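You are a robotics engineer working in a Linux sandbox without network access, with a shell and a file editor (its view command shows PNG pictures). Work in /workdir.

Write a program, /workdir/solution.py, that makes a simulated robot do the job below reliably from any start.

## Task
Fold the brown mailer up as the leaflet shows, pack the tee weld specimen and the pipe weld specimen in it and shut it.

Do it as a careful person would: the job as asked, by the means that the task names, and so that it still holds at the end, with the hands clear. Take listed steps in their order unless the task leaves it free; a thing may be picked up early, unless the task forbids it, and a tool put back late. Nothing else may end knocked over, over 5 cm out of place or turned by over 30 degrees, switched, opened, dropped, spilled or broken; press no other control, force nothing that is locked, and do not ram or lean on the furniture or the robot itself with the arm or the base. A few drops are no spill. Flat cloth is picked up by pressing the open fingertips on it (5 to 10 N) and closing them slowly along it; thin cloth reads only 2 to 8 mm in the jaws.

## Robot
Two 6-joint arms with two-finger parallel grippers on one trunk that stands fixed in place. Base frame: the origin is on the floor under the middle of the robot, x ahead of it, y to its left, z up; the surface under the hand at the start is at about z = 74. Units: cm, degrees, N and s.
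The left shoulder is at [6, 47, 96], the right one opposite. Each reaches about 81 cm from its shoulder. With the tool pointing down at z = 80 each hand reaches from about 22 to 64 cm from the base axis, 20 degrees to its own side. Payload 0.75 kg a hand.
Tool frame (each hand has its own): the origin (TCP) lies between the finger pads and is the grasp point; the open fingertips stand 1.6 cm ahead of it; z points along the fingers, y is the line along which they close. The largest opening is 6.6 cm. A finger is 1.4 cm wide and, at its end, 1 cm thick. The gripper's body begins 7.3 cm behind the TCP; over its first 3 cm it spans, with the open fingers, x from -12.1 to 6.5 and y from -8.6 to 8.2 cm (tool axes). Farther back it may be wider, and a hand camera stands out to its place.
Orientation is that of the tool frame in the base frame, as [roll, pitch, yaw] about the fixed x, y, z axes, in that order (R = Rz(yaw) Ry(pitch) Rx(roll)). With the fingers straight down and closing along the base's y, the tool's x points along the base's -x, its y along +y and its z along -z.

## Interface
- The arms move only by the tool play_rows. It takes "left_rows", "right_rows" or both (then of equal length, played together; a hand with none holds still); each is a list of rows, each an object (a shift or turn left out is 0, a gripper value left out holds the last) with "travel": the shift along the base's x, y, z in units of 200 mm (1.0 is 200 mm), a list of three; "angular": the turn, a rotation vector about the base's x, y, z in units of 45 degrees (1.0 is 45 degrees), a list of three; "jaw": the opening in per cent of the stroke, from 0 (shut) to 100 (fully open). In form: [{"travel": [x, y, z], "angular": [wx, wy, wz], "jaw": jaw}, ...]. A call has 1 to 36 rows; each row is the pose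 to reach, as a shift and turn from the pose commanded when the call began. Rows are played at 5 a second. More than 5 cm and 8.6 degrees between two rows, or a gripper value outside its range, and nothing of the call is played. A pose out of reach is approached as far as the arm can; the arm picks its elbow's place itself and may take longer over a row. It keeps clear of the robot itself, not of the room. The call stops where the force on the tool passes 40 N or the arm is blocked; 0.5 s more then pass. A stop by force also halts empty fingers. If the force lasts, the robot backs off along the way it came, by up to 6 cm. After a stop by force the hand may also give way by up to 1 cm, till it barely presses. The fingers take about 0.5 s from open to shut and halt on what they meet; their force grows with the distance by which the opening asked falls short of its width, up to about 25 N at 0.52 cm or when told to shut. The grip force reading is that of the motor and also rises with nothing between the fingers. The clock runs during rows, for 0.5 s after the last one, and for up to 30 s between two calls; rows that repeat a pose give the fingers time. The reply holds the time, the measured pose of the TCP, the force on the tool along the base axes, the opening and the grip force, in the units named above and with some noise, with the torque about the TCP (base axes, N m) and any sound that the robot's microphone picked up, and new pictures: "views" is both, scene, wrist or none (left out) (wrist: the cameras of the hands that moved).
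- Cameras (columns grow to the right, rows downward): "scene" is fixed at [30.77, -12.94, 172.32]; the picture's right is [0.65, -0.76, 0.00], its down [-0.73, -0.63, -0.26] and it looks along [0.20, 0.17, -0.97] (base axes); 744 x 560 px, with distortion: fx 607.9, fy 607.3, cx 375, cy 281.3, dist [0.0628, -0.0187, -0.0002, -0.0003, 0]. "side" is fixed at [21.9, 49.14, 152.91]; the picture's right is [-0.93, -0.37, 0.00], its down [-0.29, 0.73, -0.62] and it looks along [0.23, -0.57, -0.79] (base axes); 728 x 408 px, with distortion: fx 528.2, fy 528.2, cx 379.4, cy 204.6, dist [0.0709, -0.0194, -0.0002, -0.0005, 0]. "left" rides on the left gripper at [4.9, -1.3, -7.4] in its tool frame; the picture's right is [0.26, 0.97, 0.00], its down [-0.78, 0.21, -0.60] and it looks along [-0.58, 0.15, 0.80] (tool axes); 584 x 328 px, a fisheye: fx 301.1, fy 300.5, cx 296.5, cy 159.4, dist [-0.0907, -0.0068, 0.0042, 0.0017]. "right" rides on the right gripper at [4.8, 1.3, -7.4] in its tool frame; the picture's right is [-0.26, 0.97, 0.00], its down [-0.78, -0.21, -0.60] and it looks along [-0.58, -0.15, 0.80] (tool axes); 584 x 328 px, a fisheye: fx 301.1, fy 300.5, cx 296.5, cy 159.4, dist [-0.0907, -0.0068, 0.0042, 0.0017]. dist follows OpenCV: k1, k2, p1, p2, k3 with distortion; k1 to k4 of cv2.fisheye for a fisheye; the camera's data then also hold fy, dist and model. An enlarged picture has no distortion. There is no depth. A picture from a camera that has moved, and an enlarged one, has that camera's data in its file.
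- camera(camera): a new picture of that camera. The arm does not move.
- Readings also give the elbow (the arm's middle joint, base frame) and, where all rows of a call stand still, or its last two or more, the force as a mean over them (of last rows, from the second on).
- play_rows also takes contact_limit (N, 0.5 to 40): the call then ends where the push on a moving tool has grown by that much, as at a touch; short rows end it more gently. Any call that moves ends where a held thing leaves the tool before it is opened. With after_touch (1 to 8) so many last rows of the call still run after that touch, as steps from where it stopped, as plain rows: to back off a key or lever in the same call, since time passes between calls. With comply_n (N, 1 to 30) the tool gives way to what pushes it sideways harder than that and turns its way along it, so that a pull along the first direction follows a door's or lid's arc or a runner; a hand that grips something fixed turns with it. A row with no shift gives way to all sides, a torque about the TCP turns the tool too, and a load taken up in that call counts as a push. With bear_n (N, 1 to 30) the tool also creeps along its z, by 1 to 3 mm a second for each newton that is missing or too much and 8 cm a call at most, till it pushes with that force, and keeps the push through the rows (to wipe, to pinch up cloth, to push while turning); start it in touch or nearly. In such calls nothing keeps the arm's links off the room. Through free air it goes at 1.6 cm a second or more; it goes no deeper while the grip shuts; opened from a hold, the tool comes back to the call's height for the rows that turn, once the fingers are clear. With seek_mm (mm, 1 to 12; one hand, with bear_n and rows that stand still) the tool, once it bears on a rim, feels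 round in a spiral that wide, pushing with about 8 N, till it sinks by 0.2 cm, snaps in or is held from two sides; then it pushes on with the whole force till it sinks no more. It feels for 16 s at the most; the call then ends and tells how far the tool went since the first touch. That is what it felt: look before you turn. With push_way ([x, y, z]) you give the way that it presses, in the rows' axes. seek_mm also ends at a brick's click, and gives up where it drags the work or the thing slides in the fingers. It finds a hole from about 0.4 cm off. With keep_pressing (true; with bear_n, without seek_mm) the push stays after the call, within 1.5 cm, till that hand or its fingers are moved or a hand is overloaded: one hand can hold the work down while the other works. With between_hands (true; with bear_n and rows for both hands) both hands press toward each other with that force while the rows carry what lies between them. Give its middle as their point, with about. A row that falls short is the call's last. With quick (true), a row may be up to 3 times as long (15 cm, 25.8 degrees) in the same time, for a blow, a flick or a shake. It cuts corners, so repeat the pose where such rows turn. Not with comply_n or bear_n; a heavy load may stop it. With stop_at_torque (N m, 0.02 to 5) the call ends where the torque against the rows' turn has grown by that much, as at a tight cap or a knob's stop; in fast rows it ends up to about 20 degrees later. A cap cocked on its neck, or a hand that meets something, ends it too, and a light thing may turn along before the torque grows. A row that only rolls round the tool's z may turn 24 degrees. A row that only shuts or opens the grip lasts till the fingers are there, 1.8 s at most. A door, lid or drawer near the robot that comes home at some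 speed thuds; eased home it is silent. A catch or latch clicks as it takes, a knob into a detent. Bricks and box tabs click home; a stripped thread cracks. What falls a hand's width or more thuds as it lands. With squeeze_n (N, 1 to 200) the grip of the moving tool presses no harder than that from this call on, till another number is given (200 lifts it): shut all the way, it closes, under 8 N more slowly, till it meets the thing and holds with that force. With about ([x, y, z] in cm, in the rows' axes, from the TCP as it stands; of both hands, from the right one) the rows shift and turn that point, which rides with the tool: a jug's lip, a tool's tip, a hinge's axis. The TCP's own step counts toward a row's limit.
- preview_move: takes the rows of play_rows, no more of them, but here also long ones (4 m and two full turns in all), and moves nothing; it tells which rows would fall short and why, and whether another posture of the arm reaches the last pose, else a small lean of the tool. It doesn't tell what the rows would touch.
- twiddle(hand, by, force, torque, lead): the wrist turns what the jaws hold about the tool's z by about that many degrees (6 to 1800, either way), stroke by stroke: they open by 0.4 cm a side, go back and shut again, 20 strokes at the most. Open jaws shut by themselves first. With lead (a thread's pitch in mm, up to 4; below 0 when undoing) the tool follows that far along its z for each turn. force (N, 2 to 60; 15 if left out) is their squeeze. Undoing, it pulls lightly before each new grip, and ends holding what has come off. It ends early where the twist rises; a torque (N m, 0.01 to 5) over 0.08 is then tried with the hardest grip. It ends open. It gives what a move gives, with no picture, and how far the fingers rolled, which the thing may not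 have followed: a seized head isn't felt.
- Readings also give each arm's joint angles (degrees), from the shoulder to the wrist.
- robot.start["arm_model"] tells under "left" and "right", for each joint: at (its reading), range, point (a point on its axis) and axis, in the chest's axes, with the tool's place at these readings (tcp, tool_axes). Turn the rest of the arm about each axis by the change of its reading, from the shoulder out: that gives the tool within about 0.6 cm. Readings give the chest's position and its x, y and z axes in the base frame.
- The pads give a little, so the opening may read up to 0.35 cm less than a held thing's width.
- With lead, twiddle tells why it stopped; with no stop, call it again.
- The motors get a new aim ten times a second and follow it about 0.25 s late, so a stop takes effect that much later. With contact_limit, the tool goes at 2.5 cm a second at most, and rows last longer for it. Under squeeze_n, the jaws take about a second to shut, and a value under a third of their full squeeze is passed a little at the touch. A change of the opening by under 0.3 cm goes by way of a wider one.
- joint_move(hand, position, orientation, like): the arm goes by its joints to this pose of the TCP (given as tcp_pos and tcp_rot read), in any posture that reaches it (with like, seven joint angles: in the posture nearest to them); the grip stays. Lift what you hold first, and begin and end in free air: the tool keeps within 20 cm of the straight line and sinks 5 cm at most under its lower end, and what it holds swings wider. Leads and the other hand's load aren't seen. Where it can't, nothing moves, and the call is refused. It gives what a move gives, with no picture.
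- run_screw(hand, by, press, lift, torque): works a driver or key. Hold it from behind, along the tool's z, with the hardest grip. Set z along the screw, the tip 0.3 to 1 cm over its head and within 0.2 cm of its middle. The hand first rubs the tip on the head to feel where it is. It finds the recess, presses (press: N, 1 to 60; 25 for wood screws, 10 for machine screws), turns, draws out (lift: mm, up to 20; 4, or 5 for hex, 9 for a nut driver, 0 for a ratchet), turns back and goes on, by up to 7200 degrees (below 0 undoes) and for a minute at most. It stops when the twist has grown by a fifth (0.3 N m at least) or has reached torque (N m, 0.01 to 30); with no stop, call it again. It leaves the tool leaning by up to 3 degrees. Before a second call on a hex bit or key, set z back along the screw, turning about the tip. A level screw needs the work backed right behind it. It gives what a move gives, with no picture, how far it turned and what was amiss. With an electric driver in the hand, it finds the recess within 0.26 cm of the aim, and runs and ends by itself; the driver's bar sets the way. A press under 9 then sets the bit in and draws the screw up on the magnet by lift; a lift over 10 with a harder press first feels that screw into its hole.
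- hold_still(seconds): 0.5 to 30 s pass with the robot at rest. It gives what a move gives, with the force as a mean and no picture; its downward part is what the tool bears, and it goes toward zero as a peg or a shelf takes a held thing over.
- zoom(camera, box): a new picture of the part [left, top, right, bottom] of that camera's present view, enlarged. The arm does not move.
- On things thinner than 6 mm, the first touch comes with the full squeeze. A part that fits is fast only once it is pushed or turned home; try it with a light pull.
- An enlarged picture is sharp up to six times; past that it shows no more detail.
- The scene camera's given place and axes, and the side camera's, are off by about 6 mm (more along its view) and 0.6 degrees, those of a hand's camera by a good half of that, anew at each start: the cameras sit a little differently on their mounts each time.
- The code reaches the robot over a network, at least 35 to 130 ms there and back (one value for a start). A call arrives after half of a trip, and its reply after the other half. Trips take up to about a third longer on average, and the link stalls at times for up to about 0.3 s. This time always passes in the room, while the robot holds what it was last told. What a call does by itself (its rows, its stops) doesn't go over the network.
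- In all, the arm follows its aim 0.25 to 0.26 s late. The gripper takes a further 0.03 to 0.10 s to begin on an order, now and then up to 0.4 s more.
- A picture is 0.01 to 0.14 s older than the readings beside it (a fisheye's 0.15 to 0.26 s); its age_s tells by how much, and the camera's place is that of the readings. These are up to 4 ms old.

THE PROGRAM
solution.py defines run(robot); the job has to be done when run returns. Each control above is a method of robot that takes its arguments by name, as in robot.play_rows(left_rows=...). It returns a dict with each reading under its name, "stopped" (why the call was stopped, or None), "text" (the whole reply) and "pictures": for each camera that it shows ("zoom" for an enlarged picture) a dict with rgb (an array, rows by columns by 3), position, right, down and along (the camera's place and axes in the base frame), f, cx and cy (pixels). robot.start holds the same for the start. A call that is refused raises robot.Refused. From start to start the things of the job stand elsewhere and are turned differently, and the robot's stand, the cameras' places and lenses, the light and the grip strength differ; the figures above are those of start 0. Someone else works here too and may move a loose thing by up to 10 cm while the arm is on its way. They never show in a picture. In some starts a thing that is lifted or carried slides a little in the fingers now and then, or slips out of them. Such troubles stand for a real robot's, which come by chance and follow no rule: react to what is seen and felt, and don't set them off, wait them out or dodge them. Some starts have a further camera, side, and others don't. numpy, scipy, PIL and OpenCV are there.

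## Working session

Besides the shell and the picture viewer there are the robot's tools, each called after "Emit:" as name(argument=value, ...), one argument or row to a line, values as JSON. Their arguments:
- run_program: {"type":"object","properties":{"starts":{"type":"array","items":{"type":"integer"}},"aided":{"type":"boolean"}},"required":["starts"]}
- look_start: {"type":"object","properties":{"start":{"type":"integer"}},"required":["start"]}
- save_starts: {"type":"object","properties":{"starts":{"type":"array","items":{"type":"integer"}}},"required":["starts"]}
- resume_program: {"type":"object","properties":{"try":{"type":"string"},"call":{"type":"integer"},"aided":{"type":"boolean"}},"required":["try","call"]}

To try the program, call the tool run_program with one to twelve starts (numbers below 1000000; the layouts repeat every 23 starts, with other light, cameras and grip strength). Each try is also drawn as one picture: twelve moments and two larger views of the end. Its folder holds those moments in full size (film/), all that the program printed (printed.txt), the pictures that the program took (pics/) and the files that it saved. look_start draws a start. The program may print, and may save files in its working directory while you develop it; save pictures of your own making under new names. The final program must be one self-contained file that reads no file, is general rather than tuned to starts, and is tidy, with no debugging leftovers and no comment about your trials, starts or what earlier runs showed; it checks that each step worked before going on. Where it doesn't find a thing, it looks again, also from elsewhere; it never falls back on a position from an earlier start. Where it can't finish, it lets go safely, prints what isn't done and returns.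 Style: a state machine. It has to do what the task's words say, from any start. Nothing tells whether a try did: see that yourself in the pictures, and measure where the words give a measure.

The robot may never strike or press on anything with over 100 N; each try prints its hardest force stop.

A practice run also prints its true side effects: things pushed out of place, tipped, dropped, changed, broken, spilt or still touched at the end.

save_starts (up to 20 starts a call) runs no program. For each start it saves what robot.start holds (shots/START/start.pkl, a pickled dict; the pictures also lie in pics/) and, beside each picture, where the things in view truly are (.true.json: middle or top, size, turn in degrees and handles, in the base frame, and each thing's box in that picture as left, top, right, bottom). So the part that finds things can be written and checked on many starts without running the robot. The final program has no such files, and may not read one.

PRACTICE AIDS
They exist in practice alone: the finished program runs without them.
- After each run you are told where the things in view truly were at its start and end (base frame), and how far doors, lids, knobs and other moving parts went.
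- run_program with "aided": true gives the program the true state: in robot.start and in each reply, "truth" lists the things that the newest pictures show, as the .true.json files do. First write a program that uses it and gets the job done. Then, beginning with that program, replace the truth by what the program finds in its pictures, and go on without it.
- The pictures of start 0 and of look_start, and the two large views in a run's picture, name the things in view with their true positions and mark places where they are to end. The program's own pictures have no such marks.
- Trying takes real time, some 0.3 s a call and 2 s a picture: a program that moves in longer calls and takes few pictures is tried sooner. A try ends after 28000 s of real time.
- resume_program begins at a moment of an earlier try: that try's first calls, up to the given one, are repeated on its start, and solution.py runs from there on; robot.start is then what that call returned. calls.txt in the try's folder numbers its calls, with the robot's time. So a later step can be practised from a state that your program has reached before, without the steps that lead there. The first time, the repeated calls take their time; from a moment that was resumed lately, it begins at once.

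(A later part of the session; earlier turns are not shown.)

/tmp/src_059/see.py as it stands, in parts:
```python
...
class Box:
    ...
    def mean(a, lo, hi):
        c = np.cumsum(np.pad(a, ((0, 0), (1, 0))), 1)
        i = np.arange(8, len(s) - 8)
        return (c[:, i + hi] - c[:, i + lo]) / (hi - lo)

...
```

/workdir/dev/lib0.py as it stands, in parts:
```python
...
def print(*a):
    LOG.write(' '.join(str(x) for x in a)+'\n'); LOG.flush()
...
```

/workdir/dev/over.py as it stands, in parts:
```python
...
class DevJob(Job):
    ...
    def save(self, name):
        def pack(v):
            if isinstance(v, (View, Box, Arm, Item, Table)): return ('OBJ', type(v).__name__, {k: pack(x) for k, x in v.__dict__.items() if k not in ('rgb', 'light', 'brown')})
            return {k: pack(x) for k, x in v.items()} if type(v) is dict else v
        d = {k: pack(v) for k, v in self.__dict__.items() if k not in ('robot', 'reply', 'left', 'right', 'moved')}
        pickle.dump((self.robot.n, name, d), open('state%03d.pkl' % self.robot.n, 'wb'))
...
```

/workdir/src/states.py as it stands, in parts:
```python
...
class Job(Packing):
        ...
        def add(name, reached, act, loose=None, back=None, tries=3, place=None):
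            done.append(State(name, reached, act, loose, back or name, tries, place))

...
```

```bash
cd /workdir && cat src/see.py src/fit.py
```

```text
# ---------------------------------------------------------------- seeing the flat blank

def colours(view):
    """Adds to a view how brown and how bright each pixel is, the table being white."""
    image = cv2.GaussianBlur(view.rgb.astype(np.float32), (0, 0), 0.7)
    small = image[::4, ::4].reshape(-1, 3)
    small = small[(small.max(1) < 252) & (small.min(1) > 20)]
    blue = small[:, 2]
    white = np.median(small[blue >= np.percentile(blue, 88)], 0)
    image = image / white
    view.light = image.mean(2)
    view.brown = (image[..., 0] - image[..., 2]) / (image[..., 0] + image[..., 2] + 0.25)
    card = view.brown[view.brown > 0.1]
    view.brown /= np.median(card) if len(card) > 300 else 0.22
    return view


class Box:
    """The mailer's place on the table and the angle of each crease."""

    def __init__(self, x, y, yaw, angles=None):
        self.x, self.y, self.yaw = x, y, yaw
        self.angles = dict.fromkeys(NAMES, 0.0) if angles is None else dict(angles)

    def bent(self, angles):
        return Box(self.x, self.y, self.yaw, {**self.angles, **angles})

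    def toward(self, other, share):
        """The mailer a share of the way to another's place."""
        x, y, _ = self.origin + share * (other.origin - self.origin)
        return Box(x, y, self.yaw + share * wrap(other.yaw - self.yaw), self.angles)

    def near(self, other, along_x, along_y, degrees):
        return abs(self.x - other.x) < along_x and abs(self.y - other.y) < along_y and abs(wrap(self.yaw - other.yaw)) < degrees

    @property
    def R(self):
        return rot(Z, self.yaw)

    @property
    def origin(self):
        return vec(self.x, self.y, TABLE)

    def world(self, *p):
        return self.origin + np.asarray(p[0] if len(p) == 1 else p, float) @ self.R.T

    def local(self, p):
        return (p - self.origin) @ self.R


def table_grid(step, x=(0, 90), y=(-60, 60)):
    xs, ys = np.arange(*x, step), np.arange(*y, step)
    return np.stack(np.broadcast_arrays(xs[:, None], ys[None], TABLE), -1)


def find_blank(view, yaws=range(-180, 180, 3)):
    """The flat blank's best place in a view, and the share of it that was seen."""
    step, half = 0.6, 48
    grid = table_grid(step, (-10, 95), (-65, 65))
    pixels = view.project(grid)
    seen = view.inside(pixels) & ((grid - view.position) @ view.axes[:, 2] > 1)
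    card = (seen & (sample(view.brown, pixels) > 0.55)).astype(np.float32)
    table = (seen & (card == 0) & (sample(view.light, pixels) > 0.55)).astype(np.float32)
    best = (-np.inf, None)
    for yaw in yaws:
        shape = np.zeros((2 * half + 1,) * 2, np.uint8)
        for panel in PANELS.values():
            corners = np.array(panel[3]) @ rot(Z, yaw)[:2, :2].T / step + half
            cv2.fillPoly(shape, [np.round(corners[:, ::-1] * 8).astype(np.int32)], 1, shift=3)
        ring = (cv2.dilate(shape, np.ones((7, 7), np.uint8)) - shape).astype(np.float32)
        shape = shape.astype(np.float32)
        score = (cv2.matchTemplate(card, shape - ring, cv2.TM_CCORR) - cv2.matchTemplate(table, shape, cv2.TM_CCORR))
        i, j = np.unravel_index(score.argmax(), score.shape)
        best = max(best, (score[i, j] / shape.sum(), (*grid[i + half, j + half, :2], yaw)))
    return Box(*best[1]), best[0]


RIM = flat_rim(0.45)


def image_normals(view, points, tangents, outward):
    pixels = view.project(points)
    t = view.project(points + 0.1 * tangents) - pixels
    n = np.c_[t[:, 1], -t[:, 0]] / np.maximum(np.linalg.norm(t, axis=1), 1e-6)[:, None]
    flip = ((view.project(points + 0.1 * outward) - pixels) * n).sum(1) < 0
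    return pixels, np.where(flip[:, None], -n, n)


def find_rim(view, pixels, normals, reach):
    """Along each normal, the step from card to table: its distance and whether it is clear."""
    s = np.arange(-reach - 4, reach + 4.01, 0.5)
    line = pixels[:, None] + s[None, :, None] * normals[:, None]
    brown = sample(view.brown, line)
    card = np.clip(brown, 0, 1)
    table = np.clip((sample(view.light, line) - 0.4) / 0.2, 0, 1) * (1 - card)

    def mean(a, lo, hi):
        c = np.cumsum(np.pad(a, ((0, 0), (1, 0))), 1)
        i = np.arange(8, len(s) - 8)
        return (c[:, i + hi] - c[:, i + lo]) / (hi - lo)

    clear = np.minimum(mean(card, -8, -3), mean(table, 3, 8))
    score = clear + 0.5 * (mean(card, -3, 0) - mean(card, 1, 4)) - 0.1 * np.abs(s[8:-8]) / reach
    i = score.argmax(1)
    window = np.take_along_axis(brown, (i + 8)[:, None] + np.arange(-5, 6), 1)
    share = np.clip((window - window[:, -1:]) / np.maximum(window[:, :1] - window[:, -1:], 1e-3), 0, 1)
    ok = (clear[np.arange(len(i)), i] > 0.55) & view.inside(pixels, 5)
    return s[8:-8][i] + 0.5 * (share.sum(1) - 5.5), ok


def pixel_slopes(view, points, normals):
    """Pixels along each normal per cm that the point moves along x, y and z."""
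    here = view.project(points)
    return np.stack([((view.project(points + 0.01 * e) - here) * normals).sum(1) * 100 for e in EYE], 1)


def locate_camera(view, box, reaches=(24, 16, 10, 6, 4, 3, 3)):
    """Moves the view's camera so that the flat blank fits; returns what that tells (information matrix)."""
    points, outward = box.world(RIM[0] + 0.1 * Z), RIM[1] @ box.R.T
    tangents = np.cross(Z, outward)
    for reach in reaches:
        pixels, normals = image_normals(view, points, tangents, outward)
        distance, ok = find_rim(view, pixels, normals, reach)
        if ok.sum() < 50:
            return None
        slopes = pixel_slopes(view, points[ok], normals[ok])
        J = -np.c_[slopes, np.cross(points[ok] - view.position, slopes)]
        span = np.linalg.norm(view.position - box.origin)
        damping = np.diag([1, 1, 1, span ** 2, span ** 2, span ** 2]) * (reach / span) ** 2
        step, scale = np.zeros(6), max(0.5, reach / 4)
        for _ in range(6):
            w = 1 / (1 + ((distance[ok] - J @ step) / scale) ** 2)
            information = J.T @ (w[:, None] * J)
            step = np.linalg.solve(information + damping, J.T @ (w * distance[ok]))
        view.position, view.axes = view.position + step[:3], rot_of(step[3:]) @ view.axes
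    view.misfit = np.median(np.abs(distance[ok] - J @ step))
    view.count = ok.sum()
    return information / 2.0 ** 2 if view.misfit < 0.6 else None


# ---------------------------------------------------------------- seeing the mailer while it is being folded

CREASES = NAMES                                     # the floor's angle is its tip about its back edge
CELL, CORNER = 0.1, vec(-23, -12)


def blank_chart():
    """The flat blank as a picture in which each panel has its number, from 1."""
    chart = np.zeros((400, 460), np.uint8)
    for number, panel in enumerate(PANELS.values(), 1):
        cv2.fillPoly(chart, [np.round(((np.array(panel[3]) - CORNER) / CELL - 0.5) * 8).astype(np.int32)], number, shift=3)
    return chart


def lineage(name):
    return [name] + lineage(PANELS[name][0]) if name else []


CHART = blank_chart()
EDGES = [edge_points(panel[3], 0.5) for panel in PANELS.values()]
EDGE_POINT, EDGE_OUT = (np.concatenate(a) for a in zip(*EDGES))
EDGE_PANEL = np.concatenate([[i] * len(points) for i, (points, _) in enumerate(EDGES)])
CARRIED = np.array([[crease in lineage(name) for crease in CREASES] for name in NAMES])


def frames(box):
    """Axes and origins of all panels in the base frame."""
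    Rs, ts = map(np.array, zip(*placements(box.angles).values()))
    return box.R @ Rs, box.world(ts)


def cast(axes, origins, eye, rays):
    """The panel that each ray meets first (-1 for none) and how far off."""
    o = np.einsum('pi,pij->pj', eye - origins, axes).astype(np.float32)[:, :, None]
    d = axes.transpose(0, 2, 1).astype(np.float32) @ rays.T.astype(np.float32)
    far = -o[:, 2] / np.where(np.abs(d[:, 2]) < 1e-4, 1e-4, d[:, 2])
    u, v = ((o[:, i] + far * d[:, i] - np.float32(CORNER[i])) / CELL for i in (0, 1))
    met = cv2.remap(CHART, u, v, cv2.INTER_NEAREST) == np.arange(1, len(axes) + 1)[:, None]
    far = np.where(met & (far > 0), far, np.inf)
    nearest = far.min(0)
    return np.where(np.isfinite(nearest), far.argmin(0), -1), nearest


class Evidence:
    """A thinned-out view: which of its rays show card, which show table, and how bright the card is."""

    def __init__(self, view, box, step):
        pixels = np.mgrid[2:view.w - 2:step, 2:view.h - 2:step].reshape(2, -1).T
        brown, light = (a[pixels[:, 1], pixels[:, 0]] for a in (view.brown, view.light))
        rays = view.rays(pixels)
        near = np.linalg.norm(np.cross(box.world(0, 4, 3) - view.position, rays), axis=1) < 30
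        keep = near & ((brown > 0.55) | (light > 0.5))
        self.eye, self.rays = view.position, rays[keep]
        self.card, self.shade = brown[keep] > 0.55, np.log(light[keep] + 0.05)

    def cost(self, axes, origins):
        """Low where the panels cover card and nothing else, and each is of one shade."""
        panel = cast(axes, origins, self.eye, self.rays)[0]
        good = (panel >= 0) & self.card
        count, total = np.bincount(panel[good], None, len(NAMES)), np.bincount(panel[good], self.shade[good], len(NAMES))
        spread = 8 * (self.shade[good] - (total / np.maximum(count, 1))[panel[good]]) ** 2
        return (panel >= 0).sum() - 2 * good.sum() + np.minimum(spread, 1.2).sum()


def search_box(views, guesses, loose):
    """The mailer as it roughly is: near one of the guesses, its loose creases at any angle. The last view is the widest."""
    evidence = [Evidence(view, guesses[0], 5 if view.fisheye else 7) for view in views]
    expected = guesses[0].angles

    def cost(b, some=evidence):
        axes, origins = frames(b)
        return sum(e.cost(axes, origins) for e in some) + 0.05 * sum(min(abs(b.angles[k] - expected[k]), 40) for k in loose)

    def shifted(b, x, y, yaw):
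        return Box(b.x + x, b.y + y, b.yaw + yaw, b.angles)

    def folded(b, name, angle):
        return b.bent({name: angle, name.replace('inner', 'top'): angle})

    def polish(box):
        for size in (1.0, 0.5, 0.3):
            for _ in range(3):
                before = box
                for way in np.diag([size, size, 4 * size]):
                    box = min([box] + [shifted(box, *(k * way)) for k in (-1, 1, -2, 2)], key=cost)
                if box is before:
                    break
            for name in loose:
                angles = np.arange(0, 121, 10) if size > 0.3 else box.angles[name] + vec(-6, -3, 3, 6)
                box = min([box] + [folded(box, name, a) for a in angles], key=cost)
        return box

    grid = np.mgrid[-12:13:2, -12:13:2, -24:25:12].reshape(3, -1).T
    moved = min((shifted(guesses[0], *move) for move in grid), key=lambda b: cost(b, evidence[-1:]))
    starts = [min(guesses, key=cost)]
    if np.linalg.norm(moved.origin - starts[0].origin) > 2.5 or abs(moved.yaw - starts[0].yaw) > 13:
        starts.append(min((moved.bent(g.angles) for g in guesses), key=cost))
    return min(map(polish, starts), key=cost)


def find_edges(view, box, reach):
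    """The card's edges that a view should show: their points, panels, image normals, offsets in pixels and weights."""
    axes, origins = frames(box)
    R = axes[EDGE_PANEL]
    points = np.einsum('nij,nj->ni', R, EDGE_POINT) + origins[EDGE_PANEL]
    out, face = np.einsum('nij,nj->ni', R, EDGE_OUT), R[:, :, 2]
    pixels, normals = image_normals(view, points, np.cross(face, out), out)
    points += face * MID * np.sign(((view.project(points + MID * face) - pixels) * normals).sum(1))[:, None]
    pixels = view.project(points)
    distance = np.linalg.norm(points - view.position, axis=1)
    inner, depth = cast(axes, origins, view.position, view.rays(pixels - 3.5 * normals))
    outer, behind = cast(axes, origins, view.position, view.rays(pixels + 3.5 * normals))
    rim = outer < 0
    step = (behind > distance + 1.0) | (np.abs((axes[outer, :, 2] * face).sum(1)) < 0.8)
    shown = view.inside(pixels, reach + 4) & (inner == EDGE_PANEL) & (outer != EDGE_PANEL) & (rim | step) & (behind > distance - 1.0)
    points, pixels, normals, rim = points[shown], pixels[shown], normals[shown], rim[shown]
    s = np.arange(-reach - 3, reach + 3.01, 0.5)
    line = pixels[:, None] + s[None, :, None] * normals[:, None]
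    card, light = np.clip(sample(view.brown, line), 0, 1), sample(view.light, line)

    def sides(a):
        total = np.cumsum(a, 1)
        return (total[:, 5:-7] - total[:, :-12]) / 5, (total[:, 11:-1] - total[:, 6:-6]) / 5
    (card_in, card_out), (shade_in, shade_out) = sides(card), sides(np.log(light + 0.05))
    strength = np.where(rim[:, None], (card_in - card_out) * np.clip((shade_out + 1.2) / 0.4, 0.3, 1),
                        2 * np.abs(shade_in - shade_out) * np.minimum(card_in, card_out))
    s = s[6:-6]
    i = (strength * np.exp(-0.5 * (s / reach) ** 2))[:, 1:-1].argmax(1) + 1
    low, peak, high = (strength[np.arange(len(i)), i + k] for k in (-1, 0, 1))
    offset = s[i] + np.clip(0.25 * (high - low) / np.maximum(2 * peak - low - high, 1e-3), -0.5, 0.5)
    weight = np.clip((peak - 0.12) / 0.4, 0, 1) * np.where(rim, 1, 0.5)
    return points, EDGE_PANEL[shown], normals, offset, weight


def refine_box(views, box, slack, play):
    """Fits the mailer, and each view's camera within its play (cm, degrees), to the card's edges.

    slack: how far x, y, yaw and each crease may stray. Returns the mailer and the share of the edges that fit.
    """
    own = len(slack)
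    spread = np.concatenate([slack] + [np.repeat(p, 3) for p in play])
    moved = np.zeros(len(spread))
    for reach in (10, 7, 5, 3, 3):
        axes, origins = frames(box)
        hinges = np.array([[R @ vec(*PANELS[n][1], 0) + t, R @ PANELS[n][2]] for n, R, t in zip(CREASES, axes, origins)])
        parts = []
        for k, view in enumerate(views):
            points, panels, normals, offset, weight = find_edges(view, box, reach)
            slopes = pixel_slopes(view, points, normals)
            J = np.zeros((len(points), len(spread)))
            J[:, :2], J[:, 2] = slopes[:, :2], np.radians(np.cross(points - box.origin, slopes)[:, 2])
            J[:, 3:own] = np.radians((np.cross(points[:, None] - hinges[:, 0], slopes[:, None]) * hinges[:, 1]).sum(2)) * CARRIED[panels]
            J[:, own + 6 * k:own + 6 * k + 6] = -np.c_[slopes, np.radians(np.cross(points - view.position, slopes))]
            parts.append((J, offset, weight))
        J, offset, weight = map(np.concatenate, zip(*parts))
        step = np.zeros(len(spread))
        for _ in range(6):
            w = weight / (1 + ((offset - J @ step) / (reach / 3)) ** 2) / 4 ** 2
            step = np.linalg.solve(J.T @ (w[:, None] * J) + np.diag(spread ** -2.0), J.T @ (w * offset) - moved / spread ** 2)
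        moved += step
        box = Box(*step[:3] + (box.x, box.y, box.yaw), box.angles).bent({k: box.angles[k] + a for k, a in zip(CREASES, step[3:])})
        for view, change in zip(views, step[own:].reshape(-1, 6)):
            view.position, view.axes = view.position + change[:3], rot_of(np.radians(change[3:])) @ view.axes
    return box, np.sum((weight > 0.2) & (np.abs(offset - J @ step) < 1.5)) / max(len(weight), 100)


def see_box(views, guesses, loose, firm):
    """The mailer that the views show, and the share of its edges that fit. Firm creases keep their angles."""
    slack = [3, 3, 10] + [0.5 if k in firm else 8 if k.replace('top', 'inner') in loose else 4 for k in CREASES]
    play = [(0.1, 0.3) if view.fisheye else (0.02, 0.03) for view in views]
    rough = search_box(views, guesses, loose)
    return max((refine_box([copy.copy(view) for view in views], box, slack, play)
                for box in (rough, rough.bent(guesses[0].angles))), key=lambda sight: sight[1])


def register(view, box):
    """Corrects a fixed camera's pose so that it shows the flat blank where it is; returns the share of edges that fit."""
    seen = find_blank(view, box.yaw + np.arange(-6, 7, 2))[0]
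    view.axes = rot_of(np.cross(unit(seen.origin - view.position), unit(box.origin - view.position))) @ view.axes
    for _ in range(2):
        share = refine_box([view], box, [0.01] * (3 + len(CREASES)), [(0.6, 0.6)])[1]
    return share
```

```bash
cd /workdir && cat src/hands.py; cat > /tmp/m.py <<'E'
import sys,glob
from PIL import Image
fs=sorted(glob.glob('runs/069_start143/pics/0[0-4]*.png'))
fs=[f for f in fs if 'side' not in f and '000' not in f]
W=Image.new('RGB',(4*400,3*300))
for i,f in enumerate(fs[:12]):
    im=Image.open(f); im.thumbnail((400,300)); W.paste(im,((i%4)*400,(i//4)*300))
W.save('w/a.png'); print(fs)
E
python3 /tmp/m.py
```

```text
# ---------------------------------------------------------------- moving about the mailer and looking at it

CALIBRATION = ((0, 0, 0, 27), (-45, 10, -50, 24), (-80, 25, -90, 22), (-165, 15, -70, 24), (-110, 0, 0, 22),
               (70, 15, -70, 24), (0, 35, -90, 22), (0, 20, -10, 20), (20, 0, 0, 18), (-30, 40, -120, 20))
PARKING = ((30, 38, 92), (26, 16, 104), (38, 52, 102))
LOOKOUTS = (((22, -4.5, 19), (160, 25, 160)), ((20, 0, 22), (172, 25, 172)))
SQUARE = -90.0


class Hands(Body):
    """Places and azimuths are given in the box frame for the right side; s = -1 mirrors them."""

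    def __init__(self, robot):
        super().__init__(robot)
        self.box = None                             # the mailer as last seen, or as expected since
        self.scene = None                           # the scene camera, once it has been set against the arms
        self.table = None
        self.firm = {'floor', 'topR', 'innerR', 'topL', 'innerL'}

    def hand(self, s):
        return self.right if s > 0 else self.left

    def at(self, s, x, y, z):
        return self.box.world(s * x, y, z)

    def way(self, x, y, z):
        return self.box.R @ vec(x, y, z)

    def facing(self, s, spin, tilt=0.0, toward=0.0):
        return self.box.R @ (tool(spin, tilt, toward) if s > 0 else tool(180 - spin, tilt, 180 - toward))

    def leaning(self, lean, R):
        """Tool axes turned about the long creases, the fingers toward the lid's side."""
        return rot(self.way(1, 0, 0), lean) @ R

    def on(self, name, s, x, y, **angles):
        """A point of a panel, given on the flat blank, and the normal of the panel's outer face."""
        R, t = placements({**self.box.angles, **angles})[name]
        return self.box.world(R @ vec(s * x, y, 0) + t), -self.box.R @ R[:, 2]

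    def park_pose(self, arm, which=0):
        return vec(*PARKING[which]) * (1, arm.side, 1), tool(0), OPEN

    def look_pose(self, s, which=0):
        (x, y, z), (spin, tilt, toward) = LOOKOUTS[which]
        frame = Box(np.clip(self.box.x, 34, 42), np.clip(self.box.y, -5, 5), SQUARE)
        R = tool(spin, tilt, toward) if s > 0 else tool(180 - spin, tilt, 180 - toward)
        return frame.world(s * x, y, z), frame.R @ R, OPEN

    # ------------------------------------------------------------ free air

    def obstacles(self, arm):
        card, other = card_points(self.box), self.hand(arm.side)
        return np.r_[card[card[:, 2] > TABLE + 1], gripper_points(*other.aim, other.jaw)]

    def route(self, arm, goal):
        """Stops through free air to a pose: straight if there is room, else by a detour on the hand's own side."""
        s, points, (tip, R), found = -arm.side, self.obstacles(arm), arm.aim, []
        goal = tuple(old if new is None else new for new, old in zip((*goal, None, None), (tip, R, arm.jaw)))
        detours = [[]]

        def room(stop):
            """An upper arm that leans far back could meet what stands behind the robot."""
            return min(room_around(*stop[:3], points), (stop[3][1] + 22) / 3)

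        for aside in (self.at(s, 24, -4, 14), self.at(s, 31, -2, 16), self.at(s, 36, 6, 18)):
            back, over = (tip - 8 * R[:, 2],), (goal[0] - 8 * goal[1][:, 2], goal[1])
            detours += [[(aside,)], [(aside, goal[1])], [(aside,), (aside, goal[1])], [back, (aside, goal[1]), over],
                        [back, (aside,), (aside, goal[1]), over]]
        for detour in detours:
            try:
                stops = self.plan({arm: detour + [goal]})[arm]
            except Trouble:
                continue
            found.append((min(map(room, stops)), stops))
            if found[-1][0] >= min(1.8, room((tip, R, arm.jaw, arm.aim_q)), room(stops[-1])) - 0.3:
                break
        if not found:
            raise Trouble('the %s hand cannot reach %s' % (arm.name, np.round(goal[0], 1)))
        return max(found, key=lambda way: way[0])[1]

    def travel(self, goals, **options):
        """goals: arm -> pose."""
        self.follow({arm: self.route(arm, goal) for arm, goal in goals.items()}, **options)

    def rise(self, *arms, by=4.0):
        self.move({arm: [(arm.aim[0] + by * Z,)] for arm in arms}, speed=8)

    def withdraw(self):
        """Lets go of whatever the fingers hold and draws both hands back, the one that steadies the mailer last."""
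        for arm in sorted(self.arms.values(), key=lambda arm: arm not in self.moved):
            tip, R = arm.aim
            jaw = min(max(arm.gap, arm.jaw) + 2.0, OPEN)
            for back in (-8 * R[:, 2] + 2 * Z, 7 * Z, -4 * R[:, 2], 3 * Z):
                try:
                    self.go(arm, (tip + 0.5 * Z, R, jaw), (tip + back,), speed=6, squeeze_n=200)
                    break
                except (Trouble, self.robot.Refused):
                    continue

    def press(self, spots, level=CARD, give=0.6):
        """Sets hands down on the card or the table until their arms give way by so much. spots: arm -> (point, R, jaw).

        Returns how much higher than expected each hand has come to rest.
        """
        def pose(arm, height):
            point, R, jaw = spots[arm]
            return point + 1.3 * min(height, 0) * R[:, 2] * (1, 1, 0) + (level + clearance(R, jaw) + height) * Z, R, jaw

        self.move({arm: [pose(arm, 3), pose(arm, 0.8)] for arm in spots})
        self.settle(*spots)
        soft = {arm: arm.softness(arm.aim_q) for arm in spots}
        self.move({arm: [pose(arm, -soft[arm] * max(give + 0.1, 0.5))] for arm in spots}, speed=2.5, hold=1)
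        felt = {arm: arm.pose()[0][2] - pose(arm, 0)[0][2] for arm in spots}
        if max(felt.values()) > 0.8:
            raise Trouble('something lies under the fingers')
        light = {arm: [pose(arm, max(felt[arm], -0.7) - soft[arm] * give - 0.05)] for arm in spots
                 if arm.error()[2] < soft[arm] * give - 0.1}
        if light:
            self.move(light, speed=2.5, hold=1)
        return felt

    # ------------------------------------------------------------ looking

    def overhead(self, middle, radius):
        """An enlarged picture from the scene camera."""
        camera = self.scene or View(self.robot.start['pictures']['scene'])
        half = min(radius * camera.f[0] / np.linalg.norm(middle - camera.position), camera.h / 2)
        column, row = np.clip(camera.project(middle), half / 2, (camera.w - half / 2, camera.h - half / 2))
        corners = np.clip([column - half, row - half, column + half, row + half], 0, (camera.w, camera.h) * 2)
        view = colours(View(self.robot.zoom(camera='scene', box=corners.astype(int).tolist())['pictures']['zoom']))
        view.position, view.axes = camera.position, camera.axes
        return view

    def find_mailer(self):
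        for which in range(len(PARKING)):
            for arm in self.arms.values():
                self.jump(arm, *self.park_pose(arm, which)[:2])
            box, share = find_blank(colours(View(self.picture('scene'))))
            if share > 0.4:
                return box
        raise Trouble('the flat mailer was not found')

    def shoot(self, arm, box):
        """Pictures of the flat blank from one hand in many postures."""
        shots, s = [], arm.side
        for spin, tilt, toward, height in CALIBRATION:
            R = tool(spin * s, tilt, toward * s)
            sight = R @ unit((-0.58, 0.15 * s, 0.8))
            tip = box.origin + vec(3, 4 * s, 0) - sight * height / max(-sight[2], 0.6) - R @ vec(4.9, 0, -9)
            tip[0], tip[2] = np.clip(tip[0], 28, 42), max(tip[2], TABLE + 8)
            while arm.solve(tip, R, HOME, 5) is None and tip[1] * s < 40:
                tip[1] += 2 * s
            self.go(arm, (tip, R))
            self.wait(0.7)
            shots.append(Shot(arm, self.picture(arm.name)))
        self.go(arm, self.park_pose(arm))
        shots = [shot for shot in shots if shot.measure(box)]
        if len(shots) < 6:
            raise Trouble('the %s hand saw too little of the mailer' % arm.name)
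        return shots

    def calibrate(self):
        """Finds the errors of both arms and of the scene camera, with the flat blank as the target."""
        box = self.find_mailer()
        for arm in self.arms.values():
            self.go(arm, self.park_pose(arm))
        before = self.overhead(box.world(0, 6, 0), 32)
        register(before, box)
        shots = self.shoot(self.left, box) + self.shoot(self.right, box)
        view = self.overhead(box.world(0, 6, 0), 32)
        view.position, view.axes = before.position, before.axes
        if not see_box([view], [box], (), CREASES)[0].near(box, 0.4, 0.4, 1.0):
            raise Trouble('the mailer has been moved')
        box = fit_arms([self.left, self.right], box, shots)
        if register(view, box) < 0.5:
            raise Trouble('the scene camera does not show the mailer clearly')
        self.box, self.scene = box, View(self.robot.start['pictures']['scene'])
        self.scene.position, self.scene.axes = view.position, view.axes

    def look(self, loose=(), others=()):
        """Finds the mailer anew. loose: the creases that have been worked on; others: what else it may be like."""
        found = []
        for which in range(len(LOOKOUTS)):
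            with suppress(Trouble):
                self.travel({self.hand(s): self.look_pose(s, which) for s in (1, -1)})
            self.wait(0.7)
            for arm in self.arms.values():
                if np.linalg.norm(arm.error()) > 0.8:
                    self.recover(arm)
            views = [Shot(arm, self.picture(arm.name)).view for arm in self.arms.values()]
            views.append(self.overhead(self.box.world(0, 3, 4), 32))
            firm = {name for name in self.firm if name.replace('top', 'inner') not in loose}
            for doubtful in (loose, [name for name in CREASES if name not in firm and 'top' not in name]):
                found.append(see_box(views, [self.box, *others], doubtful, firm))
                box, share = max(found, key=lambda sight: sight[1])
                if share > 0.48:
                    break
            if share > 0.48:
                break
        if share < 0.35:
            raise Trouble('the mailer is not seen clearly')
        self.box = box if box.angles['floor'] > 5 else box.bent({'floor': 0.0})
['runs/069_start143/pics/003_scene.png', 'runs/069_start143/pics/006_zoom.png', 'runs/069_start143/pics/010_left.png', 'runs/069_start143/pics/013_left.png', 'runs/069_start143/pics/017_left.png', 'runs/069_start143/pics/021_left.png', 'runs/069_start143/pics/024_left.png', 'runs/069_start143/pics/028_left.png', 'runs/069_start143/pics/032_left.png', 'runs/069_start143/pics/035_left.png', 'runs/069_start143/pics/039_left.png', 'runs/069_start143/pics/043_left.png']
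```

View /workdir/w/a.png

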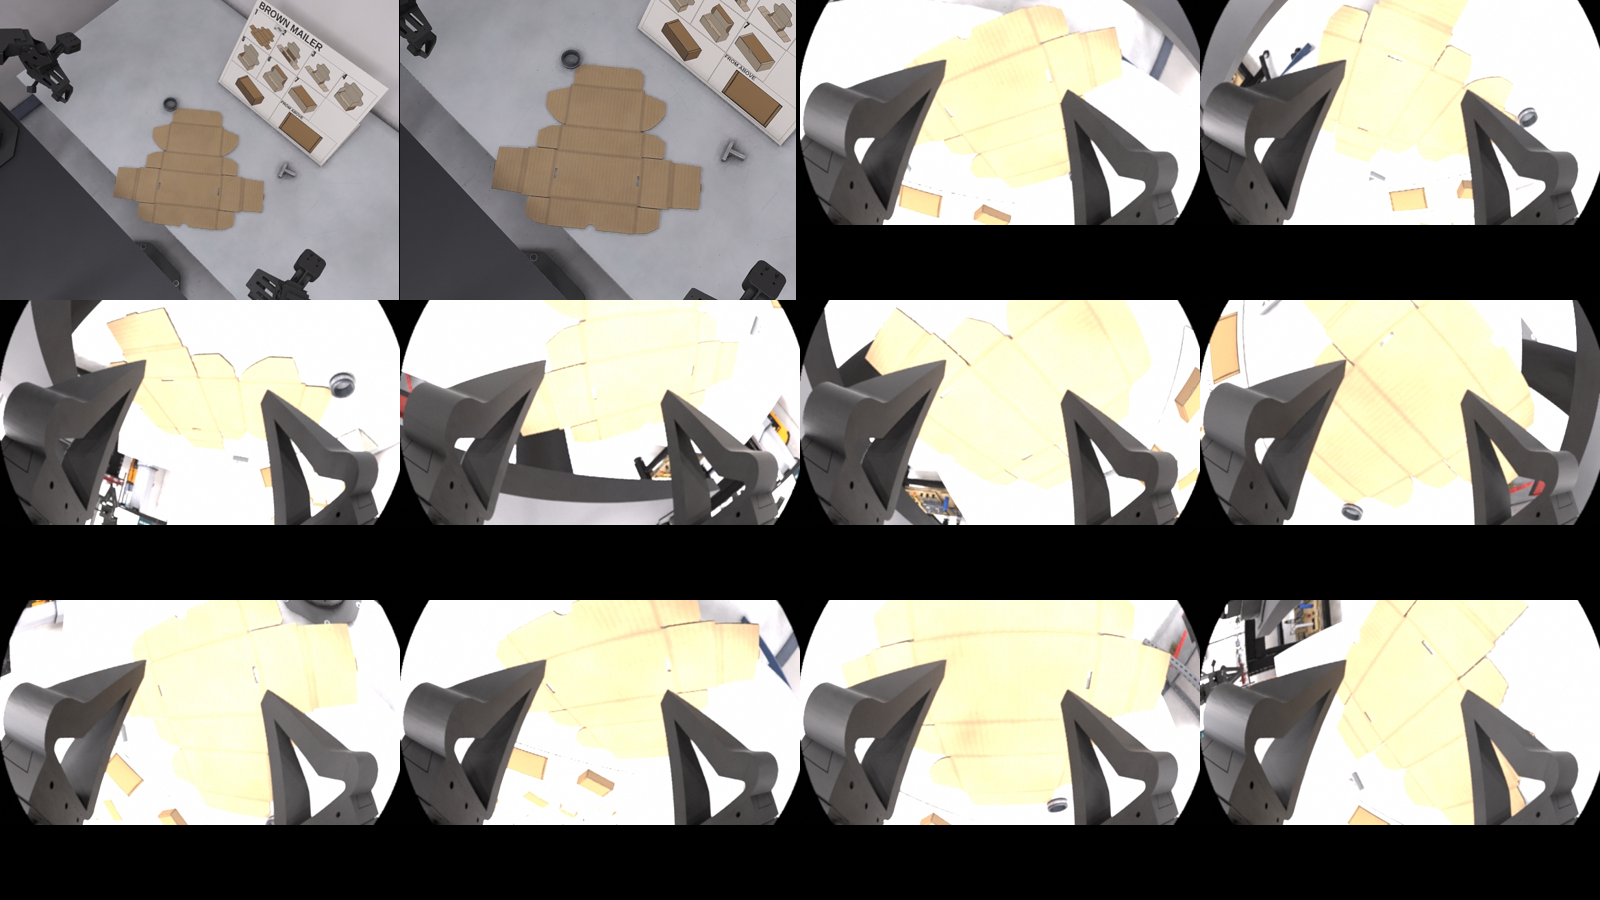

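```bash
cd /workdir && cat dev/lib.py; cat > /tmp/m.py <<'E'
import sys,glob,re
import numpy as np
from PIL import Image
rows=[]
for d in sorted(glob.glob('runs/0[56]*_start*'))+sorted(glob.glob('shots/*')):
    for cam in ('left','right','scene'):
        fs=sorted(glob.glob(d+'/pics/*_%s.png'%cam))
        if not fs: continue
        f=fs[0]
        im=np.asarray(Image.open(f).convert('RGB'))[::4,::4].reshape(-1,3)
        rows.append(((im.min(1)>=250).mean(),(im.max(1)>=252).mean(),f))
rows.sort(reverse=True)
seen=set()
for r in rows:
    k=re.sub(r'runs/\d+_','',r[2])
    if k in seen: continue
    seen.add(k)
    if len(seen)<22: print('%.2f %.2f %s'%r)
print(len(seen))
for f in ['010','021','028','039']:
    im=np.asarray(Image.open('runs/069_start143/pics/%s_left.png'%f).convert('RGB'))
    print(f, im[60:140:20,300], np.percentile(im[...,2][(im[...,0]>245)],[5,20,35,50,65]))
E
python3 /tmp/m.py; grep -n "\.light\|\.brown\|\.rgb" src/*.py | cut -c1-170
```

```text
import pickle,sys,glob,time
exec(''.join(open(f'/workdir/src/{p}.py').read() for p in 'geo arm see cali room fit items hands folds pack states'.split()))
np.set_printoptions(precision=2,suppress=True,linewidth=180)
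def mkview(d):
    v=View.__new__(View); v.__dict__.update(d); return colours(v)
def mkbox(d):
    b=Box(d['x'],d['y'],d['yaw']); b.angles.update(d['angles']); return b
def load(f):
    d=pickle.load(open(f,'rb')); d['views']=[mkview(v) for v in d['views']]
    if d.get('box'): d['box']=mkbox(d['box'])
    return d
def sheet(tiles,cols,path='/workdir/w/a.png'):
    h=max(t.shape[0] for t in tiles); w=max(t.shape[1] for t in tiles); rows=-(-len(tiles)//cols)
    S=np.zeros((rows*h,cols*w,3),np.uint8)
    for i,t in enumerate(tiles): S[i//cols*h:i//cols*h+t.shape[0],i%cols*w:i%cols*w+t.shape[1]]=t
    cv2.imwrite(path,S[...,::-1])
0.49 0.66 runs/069_start143/pics/000_left.png
0.33 0.45 shots/36/pics/000_left.png
0.33 0.45 runs/057_start36/pics/000_left.png
0.27 0.36 shots/21/pics/000_right.png
0.14 0.30 runs/065_start114/pics/000_left.png
0.14 0.38 runs/066_start117/pics/000_right.png
0.09 0.11 shots/38/pics/000_right.png
0.09 0.11 runs/057_start38/pics/000_right.png
0.06 0.21 runs/066_start120/pics/000_scene.png
0.05 0.13 runs/065_start93/pics/000_left.png
0.04 0.09 runs/059_start66/pics/000_left.png
0.04 0.11 shots/12/pics/000_left.png
0.03 0.16 shots/0/pics/000_left.png
0.02 0.05 shots/23/pics/000_left.png
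0.01 0.05 runs/065_start102/pics/000_left.png
0.01 0.07 shots/25/pics/000_left.png
0.01 0.01 runs/069_start137/pics/000_right.png
0.01 0.05 shots/36/pics/000_right.png
0.01 0.05 runs/057_start36/pics/000_right.png
0.01 0.05 runs/065_start104/pics/000_left.png
0.01 0.02 shots/22/pics/000_left.png
303
010 [[254 249 195]
 [255 241 189]
 [255 253 198]
 [255 255 199]] [190. 203. 211. 253. 255.]
021 [[255 255 232]
 [255 255 230]
 [253 253 234]
 [255 255 231]] [214. 226. 232. 253. 255.]
028 [[255 255 213]
 [253 253 206]
 [255 255 200]
 [255 255 197]] [188. 198. 205. 211. 246.]
039 [[254 254 216]
 [255 255 215]
 [253 253 211]
 [255 255 207]] [196. 206. 212. 218. 226.]
src/fit.py:51:        brown, light = (a[pixels[:, 1], pixels[:, 0]] for a in (view.brown, view.light))
src/fit.py:121:    card, light = np.clip(sample(view.brown, line), 0, 1), sample(view.light, line)
src/geo.py:72:        self.rgb = picture['rgb']
src/geo.py:73:        self.h, self.w = self.rgb.shape[:2]
src/items.py:59:    brown, used = sample(view.brown, pixels), view.inside(pixels).astype(np.float32)
src/items.py:60:    image = -np.clip(brown, 0, 1) if on_card else np.log(sample(view.light, pixels) + 0.15)
src/items.py:109:        brown, light = sample(view.brown, pixels), sample(view.light, pixels)
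src/see.py:7:    image = cv2.GaussianBlur(view.rgb.astype(np.float32), (0, 0), 0.7)
src/see.py:13:    view.light = image.mean(2)
src/see.py:14:    view.brown = (image[..., 0] - image[..., 2]) / (image[..., 0] + image[..., 2] + 0.25)
src/see.py:15:    card = view.brown[view.brown > 0.1]
src/see.py:16:    view.brown /= np.median(card) if len(card) > 300 else 0.22
src/see.py:64:    card = (seen & (sample(view.brown, pixels) > 0.55)).astype(np.float32)
src/see.py:65:    table = (seen & (card == 0) & (sample(view.light, pixels) > 0.55)).astype(np.float32)
src/see.py:95:    brown = sample(view.brown, line)
src/see.py:97:    table = np.clip((sample(view.light, line) - 0.4) / 0.2, 0, 1) * (1 - card)
```

Emit:
save_starts(
  starts=[200,201,202,203,204,205,206,207,208,209,210,211,212,213,214,215,216,217,218,219],
)

```text
shots/200: start.pkl, pics/000_scene.true.json, pics/000_right.true.json, pics/000_left.true.json, pics/000_side.true.json
shots/201: start.pkl, pics/000_scene.true.json, pics/000_right.true.json, pics/000_left.true.json, pics/000_side.true.json
shots/202: start.pkl, pics/000_scene.true.json, pics/000_right.true.json, pics/000_left.true.json, pics/000_side.true.json
shots/203: start.pkl, pics/000_scene.true.json, pics/000_right.true.json, pics/000_left.true.json, pics/000_side.true.json
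shots/204: start.pkl, pics/000_scene.true.json, pics/000_right.true.json, pics/000_left.true.json, pics/000_side.true.json
shots/205: start.pkl, pics/000_scene.true.json, pics/000_right.true.json, pics/000_left.true.json, pics/000_side.true.json
shots/206: start.pkl, pics/000_scene.true.json, pics/000_right.true.json, pics/000_left.true.json, pics/000_side.true.json
shots/207: start.pkl, pics/000_scene.true.json, pics/000_right.true.json, pics/000_left.true.json, pics/000_side.true.json
shots/208: start.pkl, pics/000_scene.true.json, pics/000_right.true.json, pics/000_left.true.json, pics/000_side.true.json
shots/209: start.pkl, pics/000_scene.true.json, pics/000_right.true.json, pics/000_left.true.json, pics/000_side.true.json
shots/210: start.pkl, pics/000_scene.true.json, pics/000_right.true.json, pics/000_left.true.json, pics/000_side.true.json
shots/211: start.pkl, pics/000_scene.true.json, pics/000_right.true.json, pics/000_left.true.json, pics/000_side.true.json
shots/212: start.pkl, pics/000_scene.true.json, pics/000_right.true.json, pics/000_left.true.json, pics/000_side.true.json
shots/213: start.pkl, pics/000_scene.true.json, pics/000_right.true.json, pics/000_left.true.json, pics/000_side.true.json
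shots/214: start.pkl, pics/000_scene.true.json, pics/000_right.true.json, pics/000_left.true.json, pics/000_side.true.json
shots/215: start.pkl, pics/000_scene.true.json, pics/000_right.true.json, pics/000_left.true.json, pics/000_side.true.json
shots/216: start.pkl, pics/000_scene.true.json, pics/000_right.true.json, pics/000_left.true.json, pics/000_side.true.json
shots/217: start.pkl, pics/000_scene.true.json, pics/000_right.true.json, pics/000_left.true.json, pics/000_side.true.json
shots/218: start.pkl, pics/000_scene.true.json, pics/000_right.true.json, pics/000_left.true.json, pics/000_side.true.json
shots/219: start.pkl, pics/000_scene.true.json, pics/000_right.true.json, pics/000_left.true.json, pics/000_side.true.json
```

Emit:
save_starts(
  starts=[220,221,222,223,224,225,226,227,228,229,230,231,232,233,234,235,236,237,238,239],
)

```text
shots/220: start.pkl, pics/000_scene.true.json, pics/000_right.true.json, pics/000_left.true.json, pics/000_side.true.json
shots/221: start.pkl, pics/000_scene.true.json, pics/000_right.true.json, pics/000_left.true.json, pics/000_side.true.json
shots/222: start.pkl, pics/000_scene.true.json, pics/000_right.true.json, pics/000_left.true.json, pics/000_side.true.json
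shots/223: start.pkl, pics/000_scene.true.json, pics/000_right.true.json, pics/000_left.true.json, pics/000_side.true.json
shots/224: start.pkl, pics/000_scene.true.json, pics/000_right.true.json, pics/000_left.true.json, pics/000_side.true.json
shots/225: start.pkl, pics/000_scene.true.json, pics/000_right.true.json, pics/000_left.true.json, pics/000_side.true.json
shots/226: start.pkl, pics/000_scene.true.json, pics/000_right.true.json, pics/000_left.true.json, pics/000_side.true.json
shots/227: start.pkl, pics/000_scene.true.json, pics/000_right.true.json, pics/000_left.true.json, pics/000_side.true.json
shots/228: start.pkl, pics/000_scene.true.json, pics/000_right.true.json, pics/000_left.true.json, pics/000_side.true.json
shots/229: start.pkl, pics/000_scene.true.json, pics/000_right.true.json, pics/000_left.true.json, pics/000_side.true.json
shots/230: start.pkl, pics/000_scene.true.json, pics/000_right.true.json, pics/000_left.true.json, pics/000_side.true.json
shots/231: start.pkl, pics/000_scene.true.json, pics/000_right.true.json, pics/000_left.true.json, pics/000_side.true.json
shots/232: start.pkl, pics/000_scene.true.json, pics/000_right.true.json, pics/000_left.true.json, pics/000_side.true.json
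shots/233: start.pkl, pics/000_scene.true.json, pics/000_right.true.json, pics/000_left.true.json, pics/000_side.true.json
shots/234: start.pkl, pics/000_scene.true.json, pics/000_right.true.json, pics/000_left.true.json, pics/000_side.true.json
shots/235: start.pkl, pics/000_scene.true.json, pics/000_right.true.json, pics/000_left.true.json, pics/000_side.true.json
shots/236: start.pkl, pics/000_scene.true.json, pics/000_right.true.json, pics/000_left.true.json, pics/000_side.true.json
shots/237: start.pkl, pics/000_scene.true.json, pics/000_right.true.json, pics/000_left.true.json, pics/000_side.true.json
shots/238: start.pkl, pics/000_scene.true.json, pics/000_right.true.json, pics/000_left.true.json, pics/000_side.true.json
shots/239: start.pkl, pics/000_scene.true.json, pics/000_right.true.json, pics/000_left.true.json, pics/000_side.true.json
```

Emit:
save_starts(
  starts=[240,241,242,243,244,245,246,247,248,249,250,251,252,253,254,255,256,257,258,259],
)

```text
shots/240: start.pkl, pics/000_scene.true.json, pics/000_right.true.json, pics/000_left.true.json, pics/000_side.true.json
shots/241: start.pkl, pics/000_scene.true.json, pics/000_right.true.json, pics/000_left.true.json, pics/000_side.true.json
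shots/242: start.pkl, pics/000_scene.true.json, pics/000_right.true.json, pics/000_left.true.json, pics/000_side.true.json
shots/243: start.pkl, pics/000_scene.true.json, pics/000_right.true.json, pics/000_left.true.json, pics/000_side.true.json
shots/244: start.pkl, pics/000_scene.true.json, pics/000_right.true.json, pics/000_left.true.json, pics/000_side.true.json
shots/245: start.pkl, pics/000_scene.true.json, pics/000_right.true.json, pics/000_left.true.json, pics/000_side.true.json
shots/246: start.pkl, pics/000_scene.true.json, pics/000_right.true.json, pics/000_left.true.json, pics/000_side.true.json
shots/247: start.pkl, pics/000_scene.true.json, pics/000_right.true.json, pics/000_left.true.json, pics/000_side.true.json
shots/248: start.pkl, pics/000_scene.true.json, pics/000_right.true.json, pics/000_left.true.json, pics/000_side.true.json
shots/249: start.pkl, pics/000_scene.true.json, pics/000_right.true.json, pics/000_left.true.json, pics/000_side.true.json
shots/250: start.pkl, pics/000_scene.true.json, pics/000_right.true.json, pics/000_left.true.json, pics/000_side.true.json
shots/251: start.pkl, pics/000_scene.true.json, pics/000_right.true.json, pics/000_left.true.json, pics/000_side.true.json
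shots/252: start.pkl, pics/000_scene.true.json, pics/000_right.true.json, pics/000_left.true.json, pics/000_side.true.json
shots/253: start.pkl, pics/000_scene.true.json, pics/000_right.true.json, pics/000_left.true.json, pics/000_side.true.json
shots/254: start.pkl, pics/000_scene.true.json, pics/000_right.true.json, pics/000_left.true.json, pics/000_side.true.json
shots/255: start.pkl, pics/000_scene.true.json, pics/000_right.true.json, pics/000_left.true.json, pics/000_side.true.json
shots/256: start.pkl, pics/000_scene.true.json, pics/000_right.true.json, pics/000_left.true.json, pics/000_side.true.json
shots/257: start.pkl, pics/000_scene.true.json, pics/000_right.true.json, pics/000_left.true.json, pics/000_side.true.json
shots/258: start.pkl, pics/000_scene.true.json, pics/000_right.true.json, pics/000_left.true.json, pics/000_side.true.json
shots/259: start.pkl, pics/000_scene.true.json, pics/000_right.true.json, pics/000_left.true.json, pics/000_side.true.json
```

Emit:
save_starts(
  starts=[260,261,262,263,264,265,266,267,268,269,270,271,272,273,274,275,276,277,278,279],
)

```text
shots/260: start.pkl, pics/000_scene.true.json, pics/000_right.true.json, pics/000_left.true.json, pics/000_side.true.json
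shots/261: start.pkl, pics/000_scene.true.json, pics/000_right.true.json, pics/000_left.true.json, pics/000_side.true.json
shots/262: start.pkl, pics/000_scene.true.json, pics/000_right.true.json, pics/000_left.true.json, pics/000_side.true.json
shots/263: start.pkl, pics/000_scene.true.json, pics/000_right.true.json, pics/000_left.true.json, pics/000_side.true.json
shots/264: start.pkl, pics/000_scene.true.json, pics/000_right.true.json, pics/000_left.true.json, pics/000_side.true.json
shots/265: start.pkl, pics/000_scene.true.json, pics/000_right.true.json, pics/000_left.true.json, pics/000_side.true.json
shots/266: start.pkl, pics/000_scene.true.json, pics/000_right.true.json, pics/000_left.true.json, pics/000_side.true.json
shots/267: start.pkl, pics/000_scene.true.json, pics/000_right.true.json, pics/000_left.true.json, pics/000_side.true.json
shots/268: start.pkl, pics/000_scene.true.json, pics/000_right.true.json, pics/000_left.true.json, pics/000_side.true.json
shots/269: start.pkl, pics/000_scene.true.json, pics/000_right.true.json, pics/000_left.true.json, pics/000_side.true.json
shots/270: start.pkl, pics/000_scene.true.json, pics/000_right.true.json, pics/000_left.true.json, pics/000_side.true.json
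shots/271: start.pkl, pics/000_scene.true.json, pics/000_right.true.json, pics/000_left.true.json, pics/000_side.true.json
shots/272: start.pkl, pics/000_scene.true.json, pics/000_right.true.json, pics/000_left.true.json, pics/000_side.true.json
shots/273: start.pkl, pics/000_scene.true.json, pics/000_right.true.json, pics/000_left.true.json, pics/000_side.true.json
shots/274: start.pkl, pics/000_scene.true.json, pics/000_right.true.json, pics/000_left.true.json, pics/000_side.true.json
shots/275: start.pkl, pics/000_scene.true.json, pics/000_right.true.json, pics/000_left.true.json, pics/000_side.true.json
shots/276: start.pkl, pics/000_scene.true.json, pics/000_right.true.json, pics/000_left.true.json, pics/000_side.true.json
shots/277: start.pkl, pics/000_scene.true.json, pics/000_right.true.json, pics/000_left.true.json, pics/000_side.true.json
shots/278: start.pkl, pics/000_scene.true.json, pics/000_right.true.json, pics/000_left.true.json, pics/000_side.true.json
shots/279: start.pkl, pics/000_scene.true.json, pics/000_right.true.json, pics/000_left.true.json, pics/000_side.true.json
```

```bash
cd /workdir; cat > dev/expo.py <<'E'
import sys,glob,re,json
import numpy as np
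from PIL import Image
rows={'hand':[], 'scene':[]}; seen=set()
for d in sorted(glob.glob('runs/0[5-9]*_start*'))+sorted(glob.glob('shots/*')):
    n=int(re.search(r'(\d+)$',d).group(1))
    if n in seen: continue
    for cam in ('left','right','scene'):
        fs=sorted(glob.glob(d+'/pics/000_%s.png'%cam))
        if not fs: continue
        seen.add(n)
        im=np.asarray(Image.open(fs[0]).convert('RGB'))[::4,::4].reshape(-1,3).astype(float)
        w=np.median(im[im[:,2]>=np.percentile(im[:,2],88)],0)
        rows['scene' if cam=='scene' else 'hand'].append(((im.min(1)>=250).mean(),(im.max(1)>=252).mean(),w[1],w[0]/w[2],w[1]/w[2],n,cam))
for k,r in rows.items():
    print(k,len(r))
    f=lambda x:'%.2f %.2f w%.0f rb%.2f gb%.2f %d %s'%x
    print(' sat ',' | '.join(map(f,sorted(r,key=lambda x:-x[1])[:14])))
    print(' dark',' | '.join(map(f,sorted(r,key=lambda x:x[2])[:5])))
    print(' warm',' | '.join(map(f,sorted(r,key=lambda x:-x[3])[:5])))
    print(' cold',' | '.join(map(f,sorted(r,key=lambda x:x[3])[:5])))
E
python3 dev/expo.py
```

```text
hand 342
 sat  0.49 0.66 w255 rb1.00 gb1.00 143 left | 0.33 0.50 w255 rb1.00 gb1.00 209 right | 0.22 0.47 w255 rb1.00 gb1.00 231 right | 0.33 0.45 w255 rb1.00 gb1.00 36 left | 0.14 0.38 w255 rb1.00 gb1.00 117 right | 0.27 0.36 w255 rb1.00 gb1.00 21 right | 0.10 0.35 w255 rb1.01 gb1.01 218 left | 0.30 0.31 w255 rb1.00 gb1.00 249 right | 0.14 0.30 w255 rb1.00 gb1.00 114 left | 0.03 0.20 w254 rb1.04 gb1.03 233 right | 0.03 0.16 w254 rb1.07 gb1.06 0 left | 0.05 0.13 w255 rb1.02 gb1.02 93 left | 0.04 0.11 w250 rb1.05 gb1.03 12 left | 0.09 0.11 w255 rb1.00 gb1.00 38 right
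 dark 0.00 0.00 w134 rb1.07 gb1.01 29 right | 0.00 0.00 w143 rb1.17 gb1.06 8 left | 0.00 0.00 w146 rb0.97 gb0.99 238 left | 0.00 0.00 w153 rb1.16 gb1.06 21 left | 0.00 0.00 w154 rb1.16 gb1.09 13 left
 warm 0.00 0.07 w225 rb1.28 gb1.13 122 left | 0.00 0.00 w186 rb1.27 gb1.08 63 left | 0.00 0.00 w201 rb1.26 gb1.10 215 right | 0.00 0.00 w193 rb1.25 gb1.14 1 left | 0.00 0.00 w199 rb1.22 gb1.11 278 right
 cold 0.00 0.00 w214 rb0.80 gb0.92 18 right | 0.00 0.00 w205 rb0.88 gb0.94 240 left | 0.00 0.00 w213 rb0.90 gb0.93 5 right | 0.00 0.00 w193 rb0.91 gb0.95 18 left | 0.00 0.00 w206 rb0.92 gb0.96 143 right
scene 171
 sat  0.46 0.47 w255 rb1.00 gb1.00 204 scene | 0.26 0.29 w255 rb1.00 gb1.00 202 scene | 0.06 0.21 w255 rb0.96 gb1.00 120 scene | 0.00 0.12 w233 rb1.19 gb1.08 19 scene | 0.00 0.08 w226 rb1.25 gb1.11 228 scene | 0.00 0.03 w226 rb1.16 gb1.09 20 scene | 0.00 0.03 w219 rb1.22 gb1.11 278 scene | 0.00 0.03 w232 rb1.10 gb1.04 269 scene | 0.00 0.03 w216 rb1.11 gb1.03 218 scene | 0.00 0.03 w223 rb1.18 gb1.09 261 scene | 0.00 0.03 w218 rb1.21 gb1.12 145 scene | 0.00 0.03 w222 rb1.18 gb1.08 2 scene | 0.00 0.03 w205 rb1.16 gb1.05 65 scene | 0.00 0.02 w224 rb1.15 gb1.08 147 scene
 dark 0.00 0.00 w141 rb1.07 gb1.03 6 scene | 0.00 0.00 w148 rb1.16 gb1.05 232 scene | 0.00 0.00 w149 rb1.07 gb1.03 251 scene | 0.00 0.00 w152 rb1.15 gb1.07 252 scene | 0.00 0.00 w152 rb1.07 gb1.01 279 scene
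 warm 0.00 0.00 w181 rb1.30 gb1.12 4 scene | 0.00 0.08 w226 rb1.25 gb1.11 228 scene | 0.00 0.00 w184 rb1.23 gb1.12 216 scene | 0.00 0.02 w198 rb1.23 gb1.09 30 scene | 0.00 0.03 w219 rb1.22 gb1.11 278 scene
 cold 0.00 0.00 w220 rb0.92 gb0.96 262 scene | 0.00 0.00 w168 rb0.93 gb0.95 62 scene | 0.00 0.00 w172 rb0.94 gb0.95 18 scene | 0.00 0.00 w186 rb0.95 gb0.95 5 scene | 0.06 0.21 w255 rb0.96 gb1.00 120 scene
```

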